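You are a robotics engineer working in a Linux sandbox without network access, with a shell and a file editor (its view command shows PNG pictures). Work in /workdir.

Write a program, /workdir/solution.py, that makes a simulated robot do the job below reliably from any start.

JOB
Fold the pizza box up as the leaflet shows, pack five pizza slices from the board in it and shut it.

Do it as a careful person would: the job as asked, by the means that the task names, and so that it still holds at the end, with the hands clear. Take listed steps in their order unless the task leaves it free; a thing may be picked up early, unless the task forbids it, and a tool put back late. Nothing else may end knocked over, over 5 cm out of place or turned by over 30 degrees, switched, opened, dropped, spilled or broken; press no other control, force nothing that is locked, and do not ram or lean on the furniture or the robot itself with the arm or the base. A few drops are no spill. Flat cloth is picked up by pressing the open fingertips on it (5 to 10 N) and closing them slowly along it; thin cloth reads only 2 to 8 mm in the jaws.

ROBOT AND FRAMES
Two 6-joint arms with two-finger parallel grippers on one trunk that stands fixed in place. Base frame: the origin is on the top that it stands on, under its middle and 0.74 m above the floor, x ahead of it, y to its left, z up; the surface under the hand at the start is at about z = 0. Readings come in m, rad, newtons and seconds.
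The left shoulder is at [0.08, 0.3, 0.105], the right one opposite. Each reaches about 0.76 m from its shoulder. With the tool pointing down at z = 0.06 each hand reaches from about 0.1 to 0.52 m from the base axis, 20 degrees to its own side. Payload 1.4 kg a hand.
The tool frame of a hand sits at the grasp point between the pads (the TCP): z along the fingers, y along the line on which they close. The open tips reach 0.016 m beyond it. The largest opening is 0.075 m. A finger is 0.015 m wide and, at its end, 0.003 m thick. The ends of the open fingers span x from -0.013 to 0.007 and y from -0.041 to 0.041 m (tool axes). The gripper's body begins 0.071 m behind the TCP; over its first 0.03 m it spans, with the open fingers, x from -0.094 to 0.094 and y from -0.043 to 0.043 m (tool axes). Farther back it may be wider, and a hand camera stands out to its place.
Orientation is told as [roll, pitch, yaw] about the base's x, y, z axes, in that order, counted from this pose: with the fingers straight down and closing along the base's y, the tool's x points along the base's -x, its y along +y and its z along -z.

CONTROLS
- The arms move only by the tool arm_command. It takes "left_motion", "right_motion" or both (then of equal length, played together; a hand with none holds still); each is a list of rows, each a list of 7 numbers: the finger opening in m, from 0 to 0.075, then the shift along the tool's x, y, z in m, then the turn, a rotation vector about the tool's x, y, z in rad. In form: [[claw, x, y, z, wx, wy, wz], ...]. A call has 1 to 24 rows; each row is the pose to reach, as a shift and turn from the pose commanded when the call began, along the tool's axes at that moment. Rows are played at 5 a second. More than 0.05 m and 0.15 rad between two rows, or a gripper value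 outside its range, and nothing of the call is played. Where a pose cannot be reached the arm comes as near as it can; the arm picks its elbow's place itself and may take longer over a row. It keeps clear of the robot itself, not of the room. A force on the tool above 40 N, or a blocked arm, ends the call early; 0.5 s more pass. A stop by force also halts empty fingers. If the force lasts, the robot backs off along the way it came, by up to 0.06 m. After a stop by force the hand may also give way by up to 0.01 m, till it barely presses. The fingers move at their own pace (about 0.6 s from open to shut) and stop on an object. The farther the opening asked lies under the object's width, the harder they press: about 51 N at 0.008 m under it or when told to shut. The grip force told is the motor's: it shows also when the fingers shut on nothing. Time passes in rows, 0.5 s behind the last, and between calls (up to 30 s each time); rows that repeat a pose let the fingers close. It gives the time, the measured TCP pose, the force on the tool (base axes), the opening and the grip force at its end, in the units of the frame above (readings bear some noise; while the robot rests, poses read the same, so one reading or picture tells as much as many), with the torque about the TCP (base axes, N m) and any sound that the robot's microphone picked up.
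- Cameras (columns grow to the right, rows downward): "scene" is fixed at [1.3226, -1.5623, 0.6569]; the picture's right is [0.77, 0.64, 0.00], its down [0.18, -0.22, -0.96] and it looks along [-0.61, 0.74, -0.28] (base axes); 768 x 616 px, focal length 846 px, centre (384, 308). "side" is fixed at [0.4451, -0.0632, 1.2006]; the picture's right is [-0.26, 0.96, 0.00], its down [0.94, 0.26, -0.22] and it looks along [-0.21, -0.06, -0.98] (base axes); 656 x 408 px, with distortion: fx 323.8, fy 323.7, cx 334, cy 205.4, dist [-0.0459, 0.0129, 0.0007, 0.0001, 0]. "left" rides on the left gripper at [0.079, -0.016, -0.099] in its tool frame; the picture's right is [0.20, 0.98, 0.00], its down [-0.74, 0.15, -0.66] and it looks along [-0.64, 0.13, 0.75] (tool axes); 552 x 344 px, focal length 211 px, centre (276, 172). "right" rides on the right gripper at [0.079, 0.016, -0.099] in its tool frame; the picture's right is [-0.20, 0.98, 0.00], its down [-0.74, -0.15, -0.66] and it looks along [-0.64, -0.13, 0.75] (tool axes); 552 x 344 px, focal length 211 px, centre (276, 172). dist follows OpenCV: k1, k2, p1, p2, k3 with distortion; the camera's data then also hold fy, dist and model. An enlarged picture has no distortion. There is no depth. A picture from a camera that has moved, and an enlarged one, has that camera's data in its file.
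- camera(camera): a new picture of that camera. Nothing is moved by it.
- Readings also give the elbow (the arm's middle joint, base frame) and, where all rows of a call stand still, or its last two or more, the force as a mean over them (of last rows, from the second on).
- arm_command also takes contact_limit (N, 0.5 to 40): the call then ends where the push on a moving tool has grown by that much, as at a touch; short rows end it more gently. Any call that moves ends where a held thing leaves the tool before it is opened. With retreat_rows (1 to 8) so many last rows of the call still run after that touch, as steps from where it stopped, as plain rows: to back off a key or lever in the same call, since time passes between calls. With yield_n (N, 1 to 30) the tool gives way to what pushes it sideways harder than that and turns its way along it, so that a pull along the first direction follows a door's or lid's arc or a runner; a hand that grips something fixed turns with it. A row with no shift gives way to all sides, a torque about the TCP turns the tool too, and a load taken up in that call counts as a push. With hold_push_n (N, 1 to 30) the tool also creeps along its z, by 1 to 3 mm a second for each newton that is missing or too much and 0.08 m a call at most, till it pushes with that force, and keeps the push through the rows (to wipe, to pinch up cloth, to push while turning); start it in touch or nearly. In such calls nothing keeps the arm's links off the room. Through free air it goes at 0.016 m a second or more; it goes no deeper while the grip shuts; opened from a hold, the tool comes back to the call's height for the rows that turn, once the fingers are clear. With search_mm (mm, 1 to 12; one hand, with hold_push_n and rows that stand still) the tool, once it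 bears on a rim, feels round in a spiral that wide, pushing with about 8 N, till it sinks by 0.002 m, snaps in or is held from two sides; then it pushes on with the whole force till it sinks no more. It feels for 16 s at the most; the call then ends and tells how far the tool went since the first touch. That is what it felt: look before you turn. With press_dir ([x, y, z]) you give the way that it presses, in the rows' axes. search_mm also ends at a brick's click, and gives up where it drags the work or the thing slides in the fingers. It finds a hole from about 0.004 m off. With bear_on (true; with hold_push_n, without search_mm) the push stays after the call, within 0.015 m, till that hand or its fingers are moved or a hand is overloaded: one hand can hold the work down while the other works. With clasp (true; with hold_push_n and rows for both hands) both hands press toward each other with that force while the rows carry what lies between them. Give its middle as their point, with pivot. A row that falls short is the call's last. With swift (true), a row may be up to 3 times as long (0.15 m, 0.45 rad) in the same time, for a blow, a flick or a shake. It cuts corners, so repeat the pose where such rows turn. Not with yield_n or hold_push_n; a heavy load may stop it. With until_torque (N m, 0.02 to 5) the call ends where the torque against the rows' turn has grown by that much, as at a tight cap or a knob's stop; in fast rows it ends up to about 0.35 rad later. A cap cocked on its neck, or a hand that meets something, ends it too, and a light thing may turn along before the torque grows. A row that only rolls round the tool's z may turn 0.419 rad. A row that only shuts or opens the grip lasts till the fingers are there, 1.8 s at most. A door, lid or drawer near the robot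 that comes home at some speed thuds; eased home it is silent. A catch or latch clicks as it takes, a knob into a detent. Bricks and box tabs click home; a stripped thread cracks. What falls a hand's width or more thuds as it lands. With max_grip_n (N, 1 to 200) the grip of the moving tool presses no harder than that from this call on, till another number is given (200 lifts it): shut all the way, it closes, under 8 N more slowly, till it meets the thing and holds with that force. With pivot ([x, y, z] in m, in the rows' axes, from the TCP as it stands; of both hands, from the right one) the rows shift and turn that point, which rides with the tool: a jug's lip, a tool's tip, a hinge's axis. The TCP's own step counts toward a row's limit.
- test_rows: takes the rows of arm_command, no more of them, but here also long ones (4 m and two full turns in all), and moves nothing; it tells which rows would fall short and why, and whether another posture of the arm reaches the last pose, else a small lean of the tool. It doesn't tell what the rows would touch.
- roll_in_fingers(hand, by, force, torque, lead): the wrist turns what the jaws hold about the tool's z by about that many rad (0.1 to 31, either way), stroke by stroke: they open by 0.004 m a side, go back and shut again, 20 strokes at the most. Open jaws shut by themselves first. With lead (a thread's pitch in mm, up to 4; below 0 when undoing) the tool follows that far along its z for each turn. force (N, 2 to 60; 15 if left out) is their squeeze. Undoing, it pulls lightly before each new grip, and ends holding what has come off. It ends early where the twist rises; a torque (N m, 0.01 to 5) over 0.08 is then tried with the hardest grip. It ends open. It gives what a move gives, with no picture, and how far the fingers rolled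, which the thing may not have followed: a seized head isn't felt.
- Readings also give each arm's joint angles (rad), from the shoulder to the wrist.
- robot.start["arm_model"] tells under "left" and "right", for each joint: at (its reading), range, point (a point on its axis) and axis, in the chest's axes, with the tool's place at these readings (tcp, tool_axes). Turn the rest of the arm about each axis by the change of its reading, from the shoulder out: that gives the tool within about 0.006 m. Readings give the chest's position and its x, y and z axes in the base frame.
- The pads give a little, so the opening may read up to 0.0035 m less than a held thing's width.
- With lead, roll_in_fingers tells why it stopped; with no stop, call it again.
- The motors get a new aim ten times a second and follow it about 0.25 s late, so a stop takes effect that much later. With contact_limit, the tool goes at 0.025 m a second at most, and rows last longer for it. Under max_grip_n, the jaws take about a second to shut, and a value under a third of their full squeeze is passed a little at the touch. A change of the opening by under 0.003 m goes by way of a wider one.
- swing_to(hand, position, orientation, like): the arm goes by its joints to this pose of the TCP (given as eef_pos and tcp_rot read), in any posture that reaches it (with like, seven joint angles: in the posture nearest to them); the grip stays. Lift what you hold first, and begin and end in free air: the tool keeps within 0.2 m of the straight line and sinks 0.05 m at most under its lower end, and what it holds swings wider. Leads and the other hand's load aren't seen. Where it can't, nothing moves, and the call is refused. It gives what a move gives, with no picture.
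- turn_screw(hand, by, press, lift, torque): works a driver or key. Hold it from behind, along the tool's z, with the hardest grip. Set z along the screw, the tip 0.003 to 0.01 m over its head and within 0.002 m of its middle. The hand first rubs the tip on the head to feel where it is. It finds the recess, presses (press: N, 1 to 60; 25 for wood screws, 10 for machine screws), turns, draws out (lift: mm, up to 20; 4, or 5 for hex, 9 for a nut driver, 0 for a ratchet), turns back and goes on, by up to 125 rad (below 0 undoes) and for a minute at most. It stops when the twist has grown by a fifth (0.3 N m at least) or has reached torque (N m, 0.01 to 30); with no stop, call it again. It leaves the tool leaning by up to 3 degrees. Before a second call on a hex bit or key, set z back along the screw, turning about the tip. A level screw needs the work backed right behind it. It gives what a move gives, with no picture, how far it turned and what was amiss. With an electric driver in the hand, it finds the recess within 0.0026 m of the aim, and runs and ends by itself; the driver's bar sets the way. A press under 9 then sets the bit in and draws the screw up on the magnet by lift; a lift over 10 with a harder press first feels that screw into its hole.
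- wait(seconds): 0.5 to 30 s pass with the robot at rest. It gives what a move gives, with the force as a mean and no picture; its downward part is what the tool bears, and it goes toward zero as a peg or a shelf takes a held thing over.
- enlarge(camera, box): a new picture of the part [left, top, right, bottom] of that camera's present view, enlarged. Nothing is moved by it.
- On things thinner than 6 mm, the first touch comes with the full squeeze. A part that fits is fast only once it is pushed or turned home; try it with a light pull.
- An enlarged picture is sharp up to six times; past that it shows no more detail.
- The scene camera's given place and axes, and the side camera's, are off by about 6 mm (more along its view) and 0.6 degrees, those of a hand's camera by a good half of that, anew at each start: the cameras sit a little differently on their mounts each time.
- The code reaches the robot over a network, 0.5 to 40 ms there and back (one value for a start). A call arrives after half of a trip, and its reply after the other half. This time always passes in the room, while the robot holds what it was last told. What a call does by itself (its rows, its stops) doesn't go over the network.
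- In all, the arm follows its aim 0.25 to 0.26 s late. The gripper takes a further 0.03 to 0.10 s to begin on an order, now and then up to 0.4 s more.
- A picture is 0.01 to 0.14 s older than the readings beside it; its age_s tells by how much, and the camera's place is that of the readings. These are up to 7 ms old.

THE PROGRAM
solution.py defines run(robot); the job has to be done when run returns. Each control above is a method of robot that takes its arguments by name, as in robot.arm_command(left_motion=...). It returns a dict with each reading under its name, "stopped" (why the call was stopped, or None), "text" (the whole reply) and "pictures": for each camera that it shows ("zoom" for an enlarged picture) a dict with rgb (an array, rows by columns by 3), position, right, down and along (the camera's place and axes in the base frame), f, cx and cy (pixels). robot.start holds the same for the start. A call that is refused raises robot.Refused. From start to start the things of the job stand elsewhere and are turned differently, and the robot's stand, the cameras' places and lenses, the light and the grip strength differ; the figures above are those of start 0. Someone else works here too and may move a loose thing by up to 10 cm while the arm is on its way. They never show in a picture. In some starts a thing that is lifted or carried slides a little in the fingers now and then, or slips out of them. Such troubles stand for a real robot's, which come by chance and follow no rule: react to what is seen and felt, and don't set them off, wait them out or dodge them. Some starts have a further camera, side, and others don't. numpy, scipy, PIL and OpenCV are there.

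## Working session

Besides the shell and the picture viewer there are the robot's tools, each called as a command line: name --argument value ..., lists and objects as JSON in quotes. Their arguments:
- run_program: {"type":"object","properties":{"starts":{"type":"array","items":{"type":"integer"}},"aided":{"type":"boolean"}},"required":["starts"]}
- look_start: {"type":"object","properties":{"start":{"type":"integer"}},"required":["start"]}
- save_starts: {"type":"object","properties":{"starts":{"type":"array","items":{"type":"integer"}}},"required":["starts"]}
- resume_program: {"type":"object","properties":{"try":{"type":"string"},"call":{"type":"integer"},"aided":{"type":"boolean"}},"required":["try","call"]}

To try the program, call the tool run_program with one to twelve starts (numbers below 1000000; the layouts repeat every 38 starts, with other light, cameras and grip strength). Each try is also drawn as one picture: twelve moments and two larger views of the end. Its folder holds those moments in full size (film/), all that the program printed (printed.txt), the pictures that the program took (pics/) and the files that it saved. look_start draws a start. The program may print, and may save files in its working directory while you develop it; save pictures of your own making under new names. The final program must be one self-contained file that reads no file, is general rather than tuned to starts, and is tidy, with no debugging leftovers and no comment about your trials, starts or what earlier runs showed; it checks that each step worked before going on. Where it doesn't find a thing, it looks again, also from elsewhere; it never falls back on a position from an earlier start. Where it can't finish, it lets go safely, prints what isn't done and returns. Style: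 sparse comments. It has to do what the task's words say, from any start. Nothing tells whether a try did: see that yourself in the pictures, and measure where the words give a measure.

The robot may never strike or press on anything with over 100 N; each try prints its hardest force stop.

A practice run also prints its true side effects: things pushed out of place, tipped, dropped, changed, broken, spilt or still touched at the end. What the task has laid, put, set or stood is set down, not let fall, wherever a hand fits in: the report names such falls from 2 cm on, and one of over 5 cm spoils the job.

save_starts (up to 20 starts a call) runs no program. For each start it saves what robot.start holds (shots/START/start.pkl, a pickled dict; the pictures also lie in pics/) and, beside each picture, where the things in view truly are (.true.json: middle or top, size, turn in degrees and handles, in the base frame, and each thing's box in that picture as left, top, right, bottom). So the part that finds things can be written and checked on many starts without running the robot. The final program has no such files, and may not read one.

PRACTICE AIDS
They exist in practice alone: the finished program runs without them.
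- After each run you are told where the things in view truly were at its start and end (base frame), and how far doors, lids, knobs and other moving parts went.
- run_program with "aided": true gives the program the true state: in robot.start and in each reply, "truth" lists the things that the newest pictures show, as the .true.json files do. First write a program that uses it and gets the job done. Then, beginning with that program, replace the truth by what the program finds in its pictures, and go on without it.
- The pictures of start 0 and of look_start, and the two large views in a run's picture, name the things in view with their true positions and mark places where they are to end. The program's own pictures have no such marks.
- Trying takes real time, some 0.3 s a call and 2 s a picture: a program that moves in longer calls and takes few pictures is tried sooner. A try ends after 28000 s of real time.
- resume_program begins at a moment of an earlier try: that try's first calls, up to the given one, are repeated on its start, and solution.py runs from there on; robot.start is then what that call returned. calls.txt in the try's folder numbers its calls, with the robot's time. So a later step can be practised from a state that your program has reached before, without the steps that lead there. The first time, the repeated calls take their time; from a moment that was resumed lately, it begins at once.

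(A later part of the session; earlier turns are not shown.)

```bash
cd /workdir; ls; wc -l src/*.py; cat build.sh last.sh; cat src/geom.py src/kin.py src/card.py
```

```text
__pycache__
build.sh
last.sh
log.txt
mont.py
pics
runs
shots
solution.py
src
start0
t_err.py
t_fit0.py
t_fit1.py
t_k.py
t_kin.py
t_rect.py
t_top.py
  100 src/arm0.py
   33 src/body.py
   82 src/card.py
   10 src/dbg.py
  136 src/dev.py
   34 src/e1.py
   47 src/e10.py
   27 src/e11.py
   19 src/e12.py
   29 src/e13.py
   19 src/e14.py
   35 src/e15.py
   39 src/e2.py
   36 src/e3.py
   53 src/e4.py
   42 src/e5.py
   50 src/e6.py
   50 src/e7.py
   59 src/e8.py
   77 src/e9.py
   47 src/ex.py
   29 src/ex2.py
  129 src/ex3.py
  145 src/ex4.py
   75 src/ex5.py
   80 src/geom.py
   77 src/kin.py
  109 src/rig.py
   88 src/space.py
  315 src/world.py
 2071 total
#!/bin/bash
cd /workdir; : > solution.py; for f in "$@"; do cat src/$f.py >> solution.py; done; python3 -m py_compile solution.py
#!/bin/bash
cd /workdir; d=$(ls -d runs/* | tail -1); echo $d; cat $d/log.txt | cut -c1-200; tail -5 $d/printed.txt; f=$(ls $d/pics/*.png | grep -v 000_ | grep "${3:-zoom}" | tail -${4:-12}); [ -n "$f" ] && python3 mont.py pics/m.png ${1:-3} ${2:-480} $f
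import itertools
import math

import cv2
import numpy as np
from scipy import linalg, ndimage, optimize, spatial
from scipy.spatial.transform import Rotation

X, Y, Z = np.eye(3)
DOWN = np.diag([-1.0, 1.0, -1.0])
rad, deg = math.radians, math.degrees


def vec(*a):
    return np.array(a, float)


def unit(v):
    return v / np.linalg.norm(v)


def turn(axis, angle):
    return Rotation.from_rotvec(np.asarray(axis, float) * angle).as_matrix()


def rotvec(R):
    return Rotation.from_matrix(R).as_rotvec()


def pose(p=(0, 0, 0), R=None):
    T = np.eye(4)
    T[:3, 3] = p
    if R is not None:
        T[:3, :3] = R
    return T


def inv(T):
    return pose(-T[:3, :3].T @ T[:3, 3], T[:3, :3].T)


def apply(T, p):
    p = np.asarray(p, float)
    return p @ np.swapaxes(T[..., :3, :3], -1, -2) + (T[..., :3, 3] if p.ndim == 1 else T[..., None, :3, 3])


def about(point, axis, angle):
    R = turn(axis, angle)
    return pose(point - R @ point, R)


def shifted(T, d):
    return pose(T[:3, 3] + d, T[:3, :3])


def blend(A, B, s):
    w = rotvec(B[:3, :3] @ A[:3, :3].T)
    return pose(A[:3, 3] + s * (B[:3, 3] - A[:3, 3]), turn(w, s) @ A[:3, :3])


def gap(A, B):
    return np.linalg.norm(A[:3, 3] - B[:3, 3]), np.linalg.norm(rotvec(B[:3, :3] @ A[:3, :3].T))


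def wrap(a):
    return (a + math.pi) % (2 * math.pi) - math.pi


def flat_pose(x, y, yaw):
    return pose((x, y, 0), turn(Z, yaw))


def yaw_of(T):
    return math.atan2(T[1, 0], T[0, 0])


def axes(z, y):
    z = unit(np.asarray(z, float))
    y = unit(y - (y @ z) * z)
    return np.column_stack([np.cross(y, z), y, z])


class Chain:
    """Closed-form kinematics of one arm, measured off the robot's own arm model."""

    def __init__(self, start, hand):
        m = start['arm_model'][hand]
        chest = vec(*start['chest position'])
        use = [0, 1, 3, 4, 5, 6]
        self.at = np.array(m['at'])[use]
        self.range = np.array(m['range'])[use]
        self.point = np.array(m['point'])[use] + chest
        self.axis = np.array([unit(vec(*a)) for a in np.array(m['axis'])[use]])
        u, _, vt = np.linalg.svd(np.array(m['tool_axes']).T)
        self.home = pose(chest + m['tcp'], u @ vt)
        self.twist = np.zeros((6, 4, 4))
        self.twist[:, :3, :3] = np.cross(np.eye(3), self.axis[:, None])
        self.twist[:, :3, 3] = np.cross(self.point, self.axis)
        self.base = self.point[0, :2]
        self.sign = np.sign([self.axis[0, 2], 1, 1, 1, 1, 1])
        out = np.cross(self.axis[1], Z)
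        self.yaw0 = math.atan2(out[1], out[0]) - self.sign[0] * self.at[0]
        n = np.cross(self.axis[4], self.axis[5])
        s = np.linalg.solve(np.column_stack([self.axis[4], -self.axis[5], n]), self.point[5] - self.point[4])
        wrist = self.point[4] + s[0] * self.axis[4]
        self.wrist = apply(inv(self.home), wrist)
        plane = [complex(p[2], (p[:2] - self.base) @ out[:2]) for p in (*self.point[1:4], wrist)]
        self.shoulder = plane[0]
        self.links = np.diff(plane)
        self.rest = turn(Z, -self.yaw0 - self.sign[0] * self.at[0])
        self.tilt_axis = self.rest @ self.axis[4]
        self.roll_axis = self.rest @ self.axis[5]

    def frames(self, q):
        """How each link has moved from the model's posture; for one posture or a stack of them."""
        d = (np.asarray(q) - self.at)[..., None, None]
        T = np.eye(4) + np.sin(d) * self.twist + (1 - np.cos(d)) * (self.twist @ self.twist)
        return list(itertools.accumulate(np.moveaxis(T, -3, 0), np.matmul))

    def forward(self, q):
        return self.frames(q)[-1] @ self.home

    def joints(self, Ts):
        """Joint angles for a stack of tool poses, and how far each pose is from the arm's limits (rad)."""
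        Ts = np.asarray(Ts)
        R = Ts[:, :3, :3]
        w = Ts[:, :3, 3] + R @ self.wrist
        d = w[:, :2] - self.base
        yaw = np.arctan2(d[:, 1], d[:, 0])
        out = np.column_stack([np.cos(yaw), np.sin(yaw), 0 * yaw])
        side = np.cross(Z, out)
        z = R[:, :, 2]
        lean = np.arcsin(np.clip((z * side).sum(1), -1, 1))
        pitch = np.arctan2((z * out).sum(1), z[:, 2]) % (2 * math.pi)
        z0 = self.rest @ self.home[:3, 2]
        swing = pitch - math.atan2(z0[0], z0[2]) % (2 * math.pi)
        a, b, c = self.links
        reach = w[:, 2] + 1j * np.hypot(*d.T) - c * np.exp(1j * swing) - self.shoulder
        cos = (np.abs(reach) ** 2 - abs(a) ** 2 - abs(b) ** 2) / (2 * abs(a) * abs(b))
        bend = np.arccos(np.clip(cos, -1, 1))
        d3 = bend - np.angle(b / a)
        d2 = np.angle(reach / (a + b * np.exp(1j * d3)))
        q = np.empty((len(Ts), 6))
        q[:, 0] = self.sign[0] * wrap(yaw - self.yaw0)
        q[:, 1] = self.at[1] + d2
        q[:, 2] = self.at[2] + d3
        q[:, 3] = self.at[3] + wrap(swing - d2 - d3)
        q[:, 4] = self.at[4] + np.sign(self.tilt_axis[0]) * (lean - math.asin(z0[1]))
        x = np.cross(side, z)
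        x /= np.maximum(np.linalg.norm(x, axis=1, keepdims=True), 1e-9)
        roll = np.arctan2((np.cross(x, R[:, :, 0]) * z).sum(1), (x * R[:, :, 0]).sum(1))
        x0, h0 = unit(np.cross(Y, z0)), self.rest @ self.home[:3, 0]
        roll -= math.atan2(np.cross(x0, h0) @ z0, x0 @ h0)
        q[:, 5] = self.at[5] + np.sign(self.roll_axis @ z0) * wrap(roll)
        room = np.minimum(q - self.range[:, 0], self.range[:, 1] - q).min(1)
        room = np.minimum(room, np.where(cos < 1, bend - 0.25, -0.25 - (cos - 1)))
        return q, room


# The blank in its own frame, in mm: x runs from the lid to the front wall, y across, z up.
THICK = 0.003


def _mirror(half):
    return half + [(x, -y) for x, y in reversed(half)]


def _panels():
    rows = [
        ('base', None, (0, 0), Z, _mirror([(-79, 126.5), (79, 126.5)])),
        ('front', 'base', (79, 0), -Y, _mirror([(79, 127.9), (128.1, 127.9)])),
        ('rim', 'front', (128.1, 0), -Y, _mirror([(128.1, 123.7), (134.8, 123.7)])),
        ('inner', 'rim', (134.8, 0), -Y, _mirror([(134.8, 123.7), (181.8, 120.5), (181.8, 87.3), (184.9, 85.3),
                                                  (184.9, 54.7), (181.8, 52.7)])),
        ('back', 'base', (-79, 0), Y, _mirror([(-128.2, 126.7), (-79, 126.7)])),
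        ('lid', 'back', (-128.2, 0), Y, _mirror([(-276.2, 122.5), (-128.2, 122.5)])),
        ('flap', 'lid', (-276.2, 0), Y, _mirror([(-317.5, 104.5), (-276.2, 116.5)])),
    ]
    for s, t in ((1, '+'), (-1, '-')):
        for name, parent, (x, y), axis, outline in [
            ('side', 'base', (0, 126.5), s * X, [(-76.4, 126.5), (-76.4, 175.7), (76.4, 175.7), (76.4, 126.5)]),
            ('ear', 'side' + t, (75.8, 0), -Y, [(75.8, 130.6), (75.8, 173.9), (115.4, 173.9), (135.5, 163.9), (135.5, 130.6)]),
            ('heel', 'side' + t, (-75.8, 0), Y, [(-132.2, 130.6), (-132.2, 163.9), (-112.4, 173.9), (-75.8, 173.9), (-75.8, 130.6)]),
            ('wing', 'lid', (0, 122.2), s * X, [(-269.5, 122.2), (-260, 163.3), (-180, 163.3), (-162.3, 154.6), (-145.8, 141.7),
                                                (-136, 130.5), (-134.3, 122.2)]),
        ]:
            rows.append((name + t, parent, (x, s * y), axis, [(a, s * b) for a, b in outline][::s]))
    return {name: dict(parent=parent, point=vec(x / 1000, y / 1000, THICK / 2), axis=axis, outline=np.array(outline) / 1000)
            for name, parent, (x, y), axis, outline in rows}


PANELS = _panels()
NAMES = list(PANELS)
FOLDS = NAMES[1:]
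SLOTS = [np.array([(70, 51.8 * s), (74.8, 51.8 * s), (74.8, 88.6 * s), (70, 88.6 * s)])[::s] / 1000 for s in (1, -1)]


def panel_frames(folds):
    """Where each panel's flat coordinates lie in the box frame, for these fold angles (rad)."""
    out = {'base': np.eye(4)}
    for name in FOLDS:
        p = PANELS[name]
        out[name] = out[p['parent']] @ about(p['point'], p['axis'], folds.get(name, 0.0))
    return out


def inside(outline, xy):
    a, b = outline, np.roll(outline, -1, 0)
    x, y = xy[:, :1], xy[:, 1:2]
    rise = np.where(b[:, 1] == a[:, 1], 1e-12, b[:, 1] - a[:, 1])
    cross = ((a[:, 1] > y) != (b[:, 1] > y)) & (x < a[:, 0] + (y - a[:, 1]) * (b[:, 0] - a[:, 0]) / rise)
    return cross.sum(1) % 2 == 1


def _edge_marks(step=0.005):
    """Points along all cuts and creases: panel, place, outward normal, and the fold that a crease belongs to."""
    marks = []
    for i, (name, p) in enumerate(PANELS.items()):
        others = [n for n in FOLDS if n == name or PANELS[n]['parent'] == name]
        for outline in [p['outline']] + (SLOTS if name == 'base' else []):
            for a, b in zip(outline, np.roll(outline, -1, 0)):
                length = np.linalg.norm(b - a)
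                normal = vec(a[1] - b[1], b[0] - a[0]) / length
                n = round(length / step)
                for k in range(n):
                    m = a + (b - a) * (k + 0.5) / n
                    fold = -1
                    for o in others:
                        q = PANELS[o]
                        near = abs(np.cross(q['axis'], vec(*m, 0) - q['point'])[2]) < 0.001
                        partner = PANELS[q['parent'] if o == name else o]['outline']
                        if near and inside(partner, (m + 0.0015 * normal)[None])[0]:
                            fold = FOLDS.index(o)
                    marks.append((i, *m, *normal, fold))
    marks = np.array(marks)
    return marks[:, 0].astype(int), marks[:, 1:3], marks[:, 3:5], marks[:, 5].astype(int)


MARK_PANEL, MARK_XY, MARK_NORMAL, MARK_FOLD = _edge_marks()
```

```bash
cd /workdir; cat src/body.py src/world.py
```

```text
HANDS = ('left', 'right')
TIP = 0.016
# Convex pieces of one finger, closed, on the tool's +y side, and of the gripper's body (tool axes).
FINGER = [np.array([(x, y, z) for x0, x1, t, z in piece for x in (x0, x1) for y in (0, t)]) / 1000 for piece in (
    [(-4, 6, 3, 16), (-27, 7, 8, -8)], [(-27, 7, 8, -8), (-52, 7, 17, -32)], [(-52, 7, 17, -32), (-92, 7, 24, -43), (-92, 7, 24, -56)])]


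def block(lo, hi):
    return np.array([(x, y, z) for x in (lo[0], hi[0]) for y in (lo[1], hi[1]) for z in (lo[2], hi[2])], float)


RAIL = block((-0.094, -0.047, -0.075), (0.007, 0.047, -0.054))
MOTOR = block((-0.094, -0.033, -0.2), (-0.012, 0.033, -0.075))
MOUNT = block((-0.012, -0.028, -0.122), (0.098, 0.028, -0.088))
POST = [(vec(0, 0, 0.005), vec(0, 0, 0.07), 0.05), (vec(0, 0, 0.07), vec(-0.16, 0, 0.62), 0.025)]


def finger_pieces(opening):
    return [(p + (0, opening / 2, 0)) * (1, s, 1) for p in FINGER for s in (1, -1)]


def arm_capsules(chain, q):
    p = [apply(T, a) for T, a in zip(chain.frames(q), chain.point)]
    wrist = apply(chain.forward(q), chain.wrist)
    return [(p[0] * (1, 1, 0), p[0], 0.042), (p[0], p[1], 0.052), (p[1], p[2], 0.04), (p[2], p[2] + 0.3 * (p[3] - p[2]), 0.065),
            (p[2], p[3], 0.055), (p[3], wrist, 0.045), (wrist, wrist + 1.6 * (p[4] - wrist), 0.042)]


def capsule_hull(a, b, r):
    ball = np.vstack([np.eye(3), -np.eye(3), block(-np.ones(3), np.ones(3)) / 3 ** 0.5]) * r * 1.15
    return np.vstack([a + ball, b + ball])


def nudge(x):
    return pose(x[:3], turn(x[3:6], 1.0))


def read_pose(reply, hand):
    return pose(reply[hand + '_eef_pos'], Rotation.from_euler('xyz', reply[hand + '_tcp_rot']).as_matrix() @ DOWN)


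def read_joints(reply, hand):
    return np.array(reply[hand + '_joint angles'])[[0, 1, 3, 4, 5, 6]]


def weight_torques(chain, q):
    F = chain.frames(q)
    p = [apply(T, a) for T, a in zip(F, chain.point)]
    tool = F[-1] @ chain.home
    loads = [(1, 1.3, (p[1] + p[2]) / 2), (2, 0.9, (p[2] + p[3]) / 2), (3, 0.45, p[4]),
             (4, 0.4, apply(tool, (-0.044, 0, -0.16))), (5, 0.6, apply(tool, (-0.035, 0, -0.085)))]
    tau = np.zeros(6)
    for j in range(1, 6):
        arm = sum(m * (c - p[j]) for link, m, c in loads if link >= j)
        a = F[j][:3, :3] @ chain.axis[j]
        tau[j] = 9.81 * (arm[0] * a[1] - arm[1] * a[0])
    return tau


class View:
    """One picture, with the robot's readings at that time."""

    def __init__(self, camera, picture, reply):
        self.camera, self.reply = camera, reply
        self.rgb = picture['rgb']
        self.f, self.centre = picture['f'], vec(picture['cx'], picture['cy']) - 0.5
        if 'dist' in picture:
            K = np.array([[self.f, 0, self.centre[0]], [0, picture.get('fy', self.f), self.centre[1]], [0, 0, 1]])
            K2 = K.copy()
            K2[1, 1] = self.f
            self.rgb = cv2.undistort(self.rgb, K, np.array(picture['dist'], float), None, K2)
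        u, _, vt = np.linalg.svd(np.column_stack([picture['right'], picture['down'], picture['along']]))
        self.told = pose(picture['position'], u @ vt)
        self.log = np.log(self.rgb.astype(np.float32) + 12)
        self.gray = self.log.mean(2)
        self.size = vec(*self.gray.shape[::-1])
        self.slip = np.zeros(6)
        self.hidden = None

    def project(self, eye, points):
        q = (points - eye[:3, 3]) @ eye[:3, :3]
        return q[..., :2] / np.maximum(q[..., 2:], 1e-3) * self.f + self.centre, q[..., 2]

    def within(self, uv, margin=0):
        return ((uv > margin) & (uv < self.size - 1 - margin)).all(-1)

    def sample(self, image, uv, outside=np.nan):
        uv = np.clip(uv, -1e4, 1e4).astype(np.float32)
        return cv2.remap(image, uv[..., 0], uv[..., 1], cv2.INTER_LINEAR, borderValue=(outside,) * 4)


class World:
    """A running estimate of the box's place and folds, and of the errors of the arms and cameras."""

    ARM = [0.005] * 3 + [0.015] * 3 + [0.015] * 3 + [0.05] * 3 + [0.002, 0.003, 0.006, 0.004] + [0.004] * 2
    LENS = [0.003] * 3 + [0.005] * 3
    FIXED = [0.01] * 3 + [0.012] * 3
    SLIP = vec(0.0005, 0.0005, 0.0005, 0.002, 0.002, 0.002)

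    def __init__(self, start):
        self.chain = {h: Chain(start, h) for h in HANDS}
        parts = {'box': [0.0] * 6, 'folds': [0.0] * len(FOLDS), 'scene': self.FIXED, 'side': self.FIXED}
        for h in HANDS:
            parts[h + ' arm'], parts[h] = self.ARM, self.LENS
        ends = np.cumsum([len(p) for p in parts.values()])
        self.part = {k: np.arange(e - len(p), e) for (k, p), e in zip(parts.items(), ends)}
        self.x = np.zeros(ends[-1])
        self.P = np.diag(np.concatenate(list(parts.values())) ** 2)

    def box(self, x=None):
        b = (self.x if x is None else x)[self.part['box']]
        return flat_pose(b[0], b[1], b[2]) @ nudge([0, 0, b[3], b[4], b[5], 0])

    def folds(self, x=None):
        return dict(zip(FOLDS, (self.x if x is None else x)[self.part['folds']]))

    def fold(self, name):
        return self.x[self.index(name)]

    def index(self, name):
        return self.part['folds'][FOLDS.index(name)]

    def assume(self, i, value, spread):
        self.x[i] = value
        self.P[i, :] = self.P[:, i] = 0
        self.P[i, i] = np.square(spread)

    def put_box(self, T, shift=0.01, twist=0.03):
        self.assume(self.part['box'], [T[0, 3], T[1, 3], yaw_of(T), 0, 0, 0], [shift, shift, twist, 0, 0, 0])

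    def loosen(self, shift, twist):
        i = self.part['box'][:3]
        self.P[i, i] += np.square([shift, shift, twist])

    def joint_error(self, hand, tau, x):
        e = x[self.part[hand + ' arm']]
        d = e[6:12].copy()
        d[1:5] += e[12:16] * (tau[1:5] - (6, 3.5, 0, 0))
        d[3:5] += e[16:18] * np.tanh(tau[3:5] / 0.05)
        return d

    def tool(self, hand, reply, x=None, tau=None):
        """Where the tool truly is at these readings."""
        x = self.x if x is None else x
        chain, q = self.chain[hand], read_joints(reply, hand)
        tau = weight_torques(chain, q) if tau is None else tau
        true = nudge(x[self.part[hand + ' arm']]) @ chain.forward(q + self.joint_error(hand, tau, x))
        return true @ inv(chain.forward(q)) @ read_pose(reply, hand)

    def felt(self, hand, reply, spot, height, spread):
        """Takes in that this spot of the tool bears on something of known height."""
        z = apply(self.tool(hand, reply), spot)[2]
        J = np.zeros(len(self.x))
        for i in self.part[hand + ' arm']:
            x = self.x.copy()
            x[i] += 1e-5
            J[i] = (apply(self.tool(hand, reply, x), spot)[2] - z) / 1e-5
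        gain = self.P @ J / (J @ self.P @ J + spread ** 2)
        self.x = self.x + gain * (height - z)
        self.P = self.P - np.outer(gain, J @ self.P)

    def motor_joints(self, hand, Ts):
        """The joint readings at which the tool truly is at these poses, and the room to the joints' ends."""
        chain = self.chain[hand]
        q, room = chain.joints(inv(nudge(self.x[self.part[hand + ' arm']])) @ np.asarray(Ts))
        return np.array([a - self.joint_error(hand, weight_torques(chain, a), self.x) for a in q]), room

    def eye(self, view, x=None, slip=None):
        x = self.x if x is None else x
        slip = view.slip if slip is None else slip
        error = nudge(x[self.part[view.camera]])
        if view.camera not in HANDS:
            return view.told @ error @ nudge(slip * 0.2)
        mount = inv(read_pose(view.reply, view.camera)) @ view.told
        return self.tool(view.camera, view.reply, x) @ nudge(slip) @ mount @ error

    def robot_mask(self, view):
        eye = self.eye(view)
        hulls = [capsule_hull(*c) for c in POST]
        for h in HANDS:
            tool = self.tool(h, view.reply)
            pieces = finger_pieces(view.reply[h + '_width']) + [RAIL]
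            capsules = arm_capsules(self.chain[h], read_joints(view.reply, h))
            if h == view.camera:
                capsules = capsules[:3]
            else:
                pieces += [MOTOR, MOUNT]
            hulls += [apply(tool, p) for p in pieces] + [capsule_hull(*c) for c in capsules]
        mask = np.zeros(view.gray.shape, np.uint8)
        for points in hulls:
            depth = (points - eye[:3, 3]) @ eye[:3, 2] - 0.02
            front, behind = np.nonzero(depth > 0)[0], np.nonzero(depth <= 0)[0]
            if not len(front):
                continue
            cuts = [points[i] + (points[j] - points[i]) * depth[i] / (depth[i] - depth[j]) for i in front for j in behind]
            uv = view.project(eye, np.array(list(points[front]) + cuts))[0]
            cv2.fillConvexPoly(mask, cv2.convexHull(np.clip(uv, -2e4, 2e4).astype(np.int32)), 1)
        return cv2.dilate(mask, np.ones((7, 7), np.uint8)).astype(np.float32)

    def frames(self, x=None):
        box = self.box(x)
        return np.array([box @ T for T in panel_frames(self.folds(x)).values()])

    def marks(self, view, x=None):
        """The edge points that this view should show."""
        x = self.x if x is None else x
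        eye, frames = self.eye(view, x), self.frames(x)
        local = np.einsum('pji,pj->pi', frames[:, :3, :3], eye[:3, 3] - frames[:, :3, 3])
        seen_from = local[MARK_PANEL]
        upper = seen_from[:, 2] > THICK / 2
        place = np.column_stack([MARK_XY, np.where(upper, THICK, 0.0)])
        ray = seen_from - place
        length = np.linalg.norm(ray, axis=1)
        R = frames[MARK_PANEL, :3, :3]
        points = np.einsum('nij,nj->ni', R, place) + frames[MARK_PANEL, :3, 3]
        angle = np.abs(x[self.part['folds']])[MARK_FOLD]
        crease = MARK_FOLD >= 0
        ridge = crease & (angle < 0.2)
        keep = ~crease | (ridge & upper & (MARK_PANEL == MARK_FOLD + 1)) | (crease & ~upper & (angle > 0.9))
        keep &= np.abs(ray[:, 2]) > 0.1 * length
        uv, depth = view.project(eye, points)
        keep &= (depth > 0.03) & view.within(uv, -20)
        index = np.nonzero(keep)[0]
        clear = np.ones(len(index), bool)
        for i, name in enumerate(NAMES):
            p = (points[index] - frames[i, :3, 3]) @ frames[i, :3, :3]
            a, b = p[:, 2] - THICK / 2, local[i, 2] - THICK / 2
            through = np.nonzero((a * b < 0) & (MARK_PANEL[index] != i))[0]
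            s = (a[through] / (a[through] - b))[:, None]
            clear[through[inside(PANELS[name]['outline'], p[through, :2] * (1 - s) + local[i, :2] * s)]] = False
        index = index[clear]
        out = np.einsum('nij,nj->ni', R[index, :, :2], MARK_NORMAL[index])
        along = view.project(eye, points[index] + 0.001 * np.cross(R[index, :, 2], out))[0] - uv[index]
        across = view.project(eye, points[index] + 0.001 * out)[0] - uv[index]
        scale = np.linalg.norm(along, axis=1) + 1e-9
        normal = along[:, ::-1] * (1, -1) / scale[:, None]
        width = (across * normal).sum(1)
        band = (ray[index, :2] * MARK_NORMAL[index]).sum(1) / length[index] * THICK * view.f / depth[index]
        return dict(index=index, place=place[index], uv=uv[index], normal=normal * np.sign(width)[:, None], width=np.abs(width),
                    weight=np.minimum(1, scale), ridge=ridge[index], cut=~crease[index], band=band)

    def evidence(self, view, m, reach):
        """How much each place across each mark looks like that edge, in half pixels; and where it can't be seen."""
        if view.hidden is None:
            view.hidden = self.robot_mask(view)
        pad = 24
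        steps = np.arange(-2 * reach - pad, 2 * reach + pad + 1) / 2
        line = m['uv'][:, None] + m['normal'][:, None] * steps[:, None]
        along = m['normal'][:, None, ::-1] * (1, -1)
        profile = np.mean([view.sample(view.gray, line + k * along) for k in (-2, 0, 2)], 0)
        blind = ndimage.maximum_filter1d(np.isnan(profile) | (view.sample(view.hidden, line, 1) > 0), 7)
        profile = np.nan_to_num(profile, nan=4.0)
        slope = 2 * ndimage.gaussian_filter1d(profile, 1.5, order=1)
        rising = np.where(m['cut'] & (m['band'] > 1), 0.0, np.where(m['cut'], 0.6, 0.8))[:, None]
        strength = np.maximum(np.tanh(-slope / 0.09), rising * np.tanh(slope / 0.09)) ** 2
        peak = np.abs(slope)
        for sigma, rows in ((2.5, m['width'] < 0.9), (4.5, (m['width'] >= 0.9) & (m['width'] < 1.6)), (7.0, m['width'] >= 1.6)):
            rows = rows & m['ridge']
            dip = ndimage.gaussian_filter1d(profile[rows] - profile[rows].mean(1, keepdims=True), sigma, order=2) * sigma ** 2
            even = np.abs(ndimage.gaussian_filter1d(profile[rows], sigma, order=1) * sigma) < 0.04
            strength[rows] = 0.5 * np.tanh(np.maximum(dip, 0) / 0.02) ** 2 * (dip < 0.07) * even
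            peak[rows] = dip
        strength *= (peak >= np.roll(peak, 1, 1)) & (peak > np.roll(peak, -1, 1)) & ~blind
        return strength[:, pad:-pad], blind[:, pad:-pad]

    def slopes(self, view, m):
        """How far each mark moves across its edge per unit of each unknown, and of the view's own slip."""
        def pixels(frames, eye):
            T = frames[MARK_PANEL[m['index']]]
            points = np.einsum('nij,nj->ni', T[:, :3, :3], m['place']) + T[:, :3, 3]
            return (view.project(eye, points)[0] * m['normal']).sum(1)

        frames, eye = self.frames(), self.eye(view)
        now = pixels(frames, eye)
        J = np.zeros((len(now), len(self.x) + 6))
        shape = np.r_[self.part['box'], self.part['folds']]
        for i in np.r_[shape, self.part[view.camera], self.part.get(view.camera + ' arm', [])].astype(int):
            if self.P[i, i] > 0:
                x = self.x.copy()
                x[i] += 1e-5
                J[:, i] = ((pixels(self.frames(x), eye) if i in shape else pixels(frames, self.eye(view, x))) - now) / 1e-5
        for i, d in enumerate(np.eye(6)):
            J[:, len(self.x) + i] = (pixels(frames, self.eye(view, slip=view.slip + 1e-5 * d)) - now) / 1e-5
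        return J

    def fit(self, views):
        """Moves the estimate to where the pictures show the card's edges. Gives the share of them found."""
        n, x0 = len(self.x), self.x.copy()
        value, basis = np.linalg.eigh(self.P)
        root = linalg.block_diag((basis * np.sqrt(np.maximum(value, 0)))[:, value > 1e-14], *[np.diag(self.SLIP)] * len(views))
        z = np.zeros(root.shape[1])
        rng = np.random.default_rng(0)
        for stage, most in enumerate((70, 12, 5)):
            sets = [(k, v, m) for k, v in enumerate(views) for m in [self.marks(v)] if len(m['index']) > 5]
            if not sets:
                self.x = x0
                return 0.0
            rows = []
            for k, v, m in sets:
                J = self.slopes(v, m)
                rows.append(J[:, :n] @ root[:n] + J[:, n:] @ root[n + 6 * k:n + 6 * k + 6])
            A = np.vstack(rows)
            spread = np.percentile(np.linalg.norm(A, axis=1), 90)
            reach = int(np.clip(3 * spread, 5, most))
            strength, blind = (np.vstack(a) for a in zip(*[self.evidence(v, m, reach) for _, v, m in sets]))
            weight = np.concatenate([m['weight'] for _, _, m in sets])
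            u, s, vt = np.linalg.svd(A, full_matrices=False)
            vt = vt[s > 0.05]
            tries = 1 if stage == 2 else int(np.clip(2 * reach, 8, 120))
            start = rng.normal(size=(tries, len(vt))) * min(0.9, reach / spread / 3)
            start[0] = 0
            step, H, found, at = self.climb(A @ vt.T, strength, weight, reach, vt @ z, start)
            z = z + vt.T @ step
            self.x = x0 + root[:n] @ z
            for k, v in enumerate(views):
                v.slip = root[n + 6 * k:n + 6 * k + 6] @ z
        weight = weight * ~blind[np.arange(len(at)), at] * np.concatenate([m['cut'] for _, _, m in sets])
        share = (weight * found).sum() / (weight.sum() + 5)
        if share < 0.3:
            self.x = x0
            for v in views:
                v.slip = np.zeros(6)
        else:
            gain = root[:n] @ vt.T
            self.P = self.P - gain @ (np.eye(len(H)) - np.linalg.inv(H)) @ gain.T
        return share

    @staticmethod
    def climb(A, strength, weight, reach, z, steps):
        places = np.arange(-2 * reach, 2 * reach + 1) / 2
        rows = np.arange(len(A))
        for blur in np.geomspace(max(1.2, reach / 5), 0.9 if reach < 8 else 1.5, 4):
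            kernel = np.exp(-0.5 * (np.arange(-int(6 * blur), int(6 * blur) + 1) / 2 / blur) ** 2)
            mass = ndimage.correlate1d(strength, kernel, mode='constant')
            moment = ndimage.correlate1d(strength * places, kernel, mode='constant')
            for _ in range(4):
                at = np.clip(np.round(2 * (steps @ A.T + reach)).astype(int), 0, len(places) - 1)
                a = mass[rows, at]
                pull = weight * a / (a + 0.15) * 0.25 / blur ** 2
                H = (A.T * pull[:, None].astype(np.float32)) @ A + np.eye(A.shape[1])
                steps = np.linalg.solve(H, ((pull * moment[rows, at] / (a + 1e-9)) @ A - z)[..., None])[..., 0]
            score = 0.5 * (weight * np.minimum(a, 1)).sum(1) - 0.5 * ((z + steps) ** 2).sum(1)
            order = np.argsort(-score)[:max(3, len(steps) // 2)]
            steps = steps[order]
        best = order[0]
        return steps[0], H[best], np.minimum(a[best], 1), at[best]
```

```bash
cd /workdir; cat src/space.py src/rig.py src/dev.py src/dbg.py
```

```text
# The gripper as balls (x, y, z, radius in tool axes): one closed finger, and the body.
FINGER_BALLS = np.array([(x, y, z, r) for xs, y, z, r in [
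    ((1,), 1.5, 12, 4), ((2, -12), 3, 2, 5), ((2, -11, -24), 4, -10, 5.5), ((0, -18, -37), 7, -24, 8), ((-3, -28, -55), 10, -38, 11),
    ((-5, -42, -80), 12, -50, 12)] for x in xs]) / 1000
BODY_BALLS = np.array([(x, y, -65, 12) for x in (-83, -57, -31, -4) for y in (-36, -12, 12, 36)]
                      + [(-53, 0, z, 44) for z in (-110, -150, -190)] + [(x, 0, -110, 27) for x in (10, 42, 74)]) / 1000
FINGERS = 2 * len(FINGER_BALLS)


def string_of_balls(capsules, counts):
    return np.concatenate([np.concatenate([a + (b - a) * s, np.full(a.shape[:-1] + (1,), r)], -1)[..., None, :]
                           for (a, b, r), n in zip(capsules, counts) for s in np.linspace(0, 1, n)], -2)


def arm_balls(chain, qs, jaw):
    """Fingers, gripper body and arm, for a stack of postures."""
    finger = FINGER_BALLS + (0, jaw / 2, 0, 0)
    tool = np.vstack([finger, finger * (1, -1, 1, 1), BODY_BALLS])
    centres = apply(chain.forward(qs), tool[:, :3])
    radii = np.broadcast_to(tool[:, 3:], centres.shape[:-1] + (1,))
    return np.concatenate([np.concatenate([centres, radii], -1), string_of_balls(arm_capsules(chain, qs)[2:], (6, 2, 5, 2, 2))], -2)


class Space:
    """What an arm has to keep clear of: slabs (frame, low corner, high corner) and balls."""

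    def __init__(self, slabs, balls=()):
        self.slabs = list(slabs)
        self.balls = np.vstack([string_of_balls(POST, (2, 16)), *balls])

    def clearance(self, balls):
        """The free distance around each ball."""
        centre, radius = balls[..., :3], balls[..., 3]
        free = centre[..., 2].copy()
        for T, low, high in self.slabs:
            p = (centre - T[:3, 3]) @ T[:3, :3]
            free = np.minimum(free, np.linalg.norm(np.maximum(np.maximum(low - p, p - high), 0), axis=-1))
        flat = centre.reshape(-1, 3)
        for r in np.unique(self.balls[:, 3]):
            near = spatial.cKDTree(self.balls[self.balls[:, 3] == r, :3]).query(flat, distance_upper_bound=r + 0.11)[0]
            free = np.minimum(free, near.reshape(free.shape) - r)
        return free - radius


def card_slabs(box, folds, without=()):
    return [(box @ T, vec(*PANELS[name]['outline'].min(0), 0), vec(*PANELS[name]['outline'].max(0), THICK))
            for name, T in panel_frames(folds).items() if name not in without]


def joint_path(postures, step=0.07):
    out = [postures[0][None]]
    for a, b in zip(postures, postures[1:]):
        out.append(np.linspace(a, b, 1 + max(1, math.ceil(np.abs(b - a).max() / step)))[1:])
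    return np.vstack(out)


def free_path(chain, space, qa, qb, jaw, load=()):
    """Postures that lead from qa to qb through free air, or None."""
    low, high = chain.range[:, 0] + 0.04, chain.range[:, 1] - 0.04

    def free(qs):
        balls = arm_balls(chain, qs, jaw)
        if len(load):
            held = apply(chain.forward(qs), load[:, :3])
            balls = np.concatenate([balls, np.concatenate([held, np.broadcast_to(load[:, 3:], held.shape[:-1] + (1,))], -1)], -2)
        return space.clearance(balls)

    def raised(q, by):
        T = chain.forward(q)
        up = chain.joints([shifted(T, by * Z)])[0][0]
        return np.clip(np.r_[up[:5], q[5]], low, high)

    ends = free(np.array([qa, qb])) - 0.002
    rng = np.random.default_rng(1)
    heights = [chain.forward(q)[2, 3] for q in (qa, qb)]
    routes = [[]] + [[raised(q, max(0.0, top - z)) for q, z in zip((qa, qb), heights)] for top in (0.08, 0.11, 0.15, 0.2, 0.26)]
    for k in range(150):
        a, b = (raised(q, rng.uniform(0, 0.12)) for q in (qa, qb))
        middle = raised(np.clip((qa + qb) / 2 + rng.normal(size=6) * (0.2 + k / 200), low, high), rng.uniform(0, 0.2))
        routes.append([a, middle, b])
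    for route in routes:
        qs = joint_path([qa, *route, qb])
        gone = np.r_[0, np.cumsum(np.abs(np.diff(qs, axis=0)).max(1))][:, None]
        need = np.minimum(0.015, np.minimum(ends[0] + 0.015 * gone, ends[1] + 0.015 * (gone[-1] - gone)))
        if (free(qs) >= need).all():
            return [qa, *route, qb]


STIFFNESS = vec(200, 220, 220, 12, 11, 10)


def tip_pose(point, R, side=0.0):
    """The tool pose that puts the fingertips' middle (or the spot `side` along the tool's y) at the point."""
    return pose(point - R @ vec(0, side, TIP), R)


class Step:
    """One aim of a hand: true tool pose, opening, and a force that it is to exert at a point."""

    def __init__(self, T, jaw=None, force=None, at=None):
        self.T, self.jaw = T, jaw
        self.wrench = np.zeros(6)
        if force is not None:
            at = apply(T, (0, 0, TIP)) if at is None else at
            self.wrench = np.r_[force, np.cross(at - T[:3, 3], force)]


class Rig:
    def __init__(self, robot):
        self.robot, self.now = robot, robot.start
        self.lenses = {name: View(name, picture, None) for name, picture in robot.start['pictures'].items()}
        self.world = World(robot.start)
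        self.command = {h: read_pose(self.now, h) for h in HANDS}
        self.aim = {h: Step(self.tool(h), min(0.075, self.now[h + '_width'])) for h in HANDS}
        self.synced = {h: False for h in HANDS}

    def call(self, name, **args):
        reply = getattr(self.robot, name)(**args)
        if 'left_eef_pos' in reply:
            self.now = reply
        return reply

    def tool(self, hand):
        return self.world.tool(hand, self.now)

    def motor_poses(self, hand, steps):
        chain = self.world.chain[hand]
        out = []
        for step, q in zip(steps, self.world.motor_joints(hand, [s.T for s in steps])[0]):
            if step.wrench.any():
                q = q + self.jacobian(hand, q).T @ step.wrench / STIFFNESS
            out.append(chain.forward(np.clip(q, chain.range[:, 0] + 0.04, chain.range[:, 1] - 0.04)))
        return out

    def jacobian(self, hand, q):
        chain = self.world.chain[hand]
        F = chain.frames(q)
        tcp = (F[-1] @ chain.home)[:3, 3]
        axis = np.array([T[:3, :3] @ a for T, a in zip(F, chain.axis)])
        point = np.array([apply(T, p) for T, p in zip(F, chain.point)])
        return np.hstack([np.cross(axis, tcp - point), axis]).T

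    def between(self, hand, steps, pace, twist):
        """Fills in rows between the steps, so that none is longer than pace (m) and twist (rad)."""
        out, a = [], self.aim[hand]
        for b in steps:
            jaw = a.jaw if b.jaw is None else b.jaw
            d, angle = gap(a.T, b.T)
            n = max(1, math.ceil(max(d / pace, angle / twist, np.abs(b.wrench - a.wrench)[:3].max() / 4) - 0.01))
            for s in np.arange(1, n + 1) / n:
                row = Step(blend(a.T, b.T, s), jaw)
                row.wrench = a.wrench + s * (b.wrench - a.wrench)
                out.append(row)
            a = out[-1]
        return out

    def move(self, hand, *steps, pace=0.03, twist=0.13, rest=0, **options):
        rows = self.between(hand, [s if isinstance(s, Step) else Step(s) for s in steps], pace, twist)
        rows += rows[-1:] * rest
        aims, last = [], self.command[hand]
        for row, T in zip(rows, self.motor_poses(hand, rows)):
            d, angle = gap(last, T)
            n = max(1, math.ceil(max(d / 0.048, angle / 0.145)))
            aims += [(blend(last, T, k / n), row) for k in range(1, n + 1)]
            last = T
        for k in range(0, len(aims), 24):
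            part = aims[k:k + 24]
            shifts = [inv(self.command[hand]) @ T for T, _ in part]
            motion = [[float(np.clip(row.jaw, 0, 0.075)), *D[:3, 3].tolist(), *rotvec(D[:3, :3]).tolist()]
                      for D, (_, row) in zip(shifts, part)]
            reply = self.call('arm_command', **{hand + '_motion': motion}, **options)
            stopped = reply['stopped'] or next((key for key in reply if 'out of reach' in key), None)
            self.command[hand], self.aim[hand] = part[-1]
            if stopped:
                self.command[hand] = read_pose(self.now, hand)
                self.aim[hand] = Step(self.tool(hand), part[-1][1].jaw)
                self.synced[hand] = False
                return stopped

    def swing(self, hand, T):
        M = self.motor_poses(hand, [Step(T)])[0]
        q = self.world.chain[hand].joints([M])[0][0]
        self.call('swing_to', hand=hand, position=M[:3, 3].tolist(), like=np.insert(q, 2, 0).tolist(),
                  orientation=Rotation.from_matrix(M[:3, :3] @ DOWN).as_euler('xyz').tolist())
        self.command[hand], self.aim[hand], self.synced[hand] = M, Step(T, self.aim[hand].jaw), True

    def view(self, camera, around=None, half=0.3):
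        if around is None:
            return View(camera, self.call('camera', camera=camera)['pictures'][camera], self.now)
        whole = self.lenses[camera]
        centre, depth = whole.project(self.world.eye(whole), np.asarray(around, float))
        size = np.minimum(whole.size, whole.size / whole.size[0] * 2 * half * whole.f / depth)
        corner = np.clip(centre - size / 2, 0, whole.size - size)
        box = [int(a) for a in (*corner, *(corner + size))]
        return View(camera, self.call('enlarge', camera=camera, box=box)['pictures']['zoom'], self.now)


import pickle, time
T0 = time.time()
LOG = open('log.txt', 'w')
np.set_printoptions(suppress=True, precision=1, linewidth=200)
SHORT = {'front wall': 'front', 'wall top': 'rim', 'inner wall': 'inner', 'back wall': 'back', 'lid': 'lid', 'lid flap': 'flap',
         'left side': 'side-', 'right side': 'side+', 'left front ear': 'ear-', 'right front ear': 'ear+',
         'left back ear': 'heel-', 'right back ear': 'heel+', 'left lid wing': 'wing-', 'right lid wing': 'wing+'}
TRUTH = dict(folds={}, seen=set(), box=None, slices=[], board=None)
RECORD = []


def log(*a):
    print(*a, file=LOG, flush=True)


def note(reply):
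    if not reply.get('truth'):
        return
    TRUTH['seen'] = set()
    TRUTH['slices'] = []
    for t in reply['truth']:
        n = t['name'].replace('pizza box ', '')
        if n in SHORT:
            TRUTH['folds'][SHORT[n]] = t['now']; TRUTH['seen'].add(SHORT[n])
        elif n == 'pizza box':
            TRUTH['box'] = t
        elif n == 'pizza slice':
            TRUTH['slices'].append(t)
        elif n == 'board':
            TRUTH['board'] = t


_call = Rig.call


COUNT = [0]
SAID = set()


def _logged(self, name, **args):
    r = _call(self, name, **args)
    COUNT[0] += 1
    note(r)
    if 'left_eef_pos' in r:
        RECORD.append(dict(name=name, args=args, reply={k: v for k, v in r.items() if k not in ('pictures', 'text')}))
    if r.get('stopped'):
        log('   stopped:', r['stopped'][:110])
    for line in r['text'].split('\n'):
        if line.strip() and not line.startswith(('time', 'left_', 'right_', 'chest', 'truth', 'left joints allow', 'right joints allow')) and name not in ('camera', 'enlarge') and line[:40] not in SAID:
            log('   TEXT', line[:250])
            if 'short' not in line and 'sound' not in line and 'click' not in line:
                SAID.add(line[:40])
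    return r


Rig.call = _logged


def true_box():
    b = TRUTH['box']
    return flat_pose(b['centre'][0], b['centre'][1], rad(b['yaw'] - 90))


def show(g, h, tag=''):
    b = TRUTH['box']
    T = g.tool(h); B = g.world.box()
    w = g.now[h + '_width']
    tips = [apply(inv(B) @ T, (0, s * w / 2, TIP)) * 1000 for s in (1, -1)]
    e = np.degrees(rotvec(T[:3, :3] @ g.aim[h].T[:3, :3].T))
    ang = ' '.join(f"{k}={v:.0f}" for k, v in sorted(TRUTH['folds'].items()) if abs(v - SHOWN.get(k, 0)) > 1.5)
    SHOWN.update({k: v for k, v in TRUTH['folds'].items() if abs(v - SHOWN.get(k, 0)) > 1.5})
    f = lambda a: ','.join(f'{x:.0f}' for x in a)
    box = f" box={f(vec(*b['centre']) * 1000)} {b['yaw'] - 90:.0f} t{b['tilt']}" if b else ''
    log(f"{tag} {h[0]} tip={f((tips[0] + tips[1]) / 2)} w={w * 1000:.0f} e={f(e)} F={f(g.now[h + '_force'])} g={g.now[h + '_gripper_force']:.0f}" + (box if box != SHOWN.get('box') else '') + ' ' + ang)
    SHOWN['box'] = box


SHOWN = {}


def calibrate0(g, h, spots):
    w = g.world
    for p, yaw, lean in spots:
        p = apply(w.box(), p)
        d = p[:2] - w.chain[h].base
        a = math.atan2(d[1], d[0])
        R = turn(Z, a) @ turn(Y, -rad(lean[0])) @ turn(X, rad(lean[1])) @ turn(Z, rad(yaw)) @ DOWN
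        g.swing(h, tip_pose(p, R)); g.move(h, g.aim[h].T, rest=1)
        v = g.view(h); s = w.fit([v])
        log('cal', h, round(s, 2), w.x[:3] * [1e3, 1e3, 57.3], w.x[w.part[h]][:3] * 1e3)


def checkpoint(g, tag, extra=None):
    robot, g.robot = g.robot, None
    g.now = dict(g.now)
    pickle.dump(_plain((g, dict(robot.start), TRUTH, COUNT[0], extra)), open(f'ck_{tag}.pkl', 'wb'))
    g.robot = robot
    log(f'== checkpoint {tag} at call {COUNT[0]} real {time.time() - T0:.0f}')


def _plain(o):
    if isinstance(o, dict):
        return {k: _plain(v) for k, v in o.items()}
    if isinstance(o, (list, tuple)):
        return (list if isinstance(o, list) else tuple)(_plain(v) for v in o)
    if type(o).__name__ in globals() and hasattr(o, '__dict__') and isinstance(globals()[type(o).__name__], type):
        return {'__class__': type(o).__name__, **_plain(o.__dict__)}
    return o


def _built(o):
    if isinstance(o, dict):
        d = {k: _built(v) for k, v in o.items() if k != '__class__'}
        if '__class__' in o:
            x = object.__new__(globals()[o['__class__']])
            x.__dict__.update(d)
            return x
        return d
    if isinstance(o, (list, tuple)):
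        return type(o)(_built(v) for v in o)
    return o


def restore(robot, path):
    g, start, truth, COUNT[0], extra = _built(pickle.load(open('/workdir/runs/' + path, 'rb')))
    TRUTH.update(truth)
    g.robot = robot
    g.world.chain = {h: Chain(start, h) for h in HANDS}
    return g if extra is None else (g, extra)


def save(g, name='state.pkl'):
    pickle.dump(dict(x=g.world.x, P=g.world.P, command=g.command, aim={h: (a.T, a.jaw, a.wrench) for h, a in g.aim.items()}, truth=TRUTH, record=RECORD,
                     start={k: v for k, v in g.robot.start.items()}), open(name, 'wb'))


def draw(w, view, name):
    im = view.rgb.copy()
    if view.hidden is not None:
        im[..., 1] = np.where(view.hidden > 0, np.minimum(255, im[..., 1].astype(int) + 25), im[..., 1])
    m = w.marks(view)
    for p, c in zip(m['uv'], m['cut']):
        cv2.circle(im, (int(round(p[0] * 4)), int(round(p[1] * 4))), 4, (0, 0, 255) if c else (255, 0, 0), -1, shift=2)
    cv2.imwrite(name, im[..., ::-1])
```

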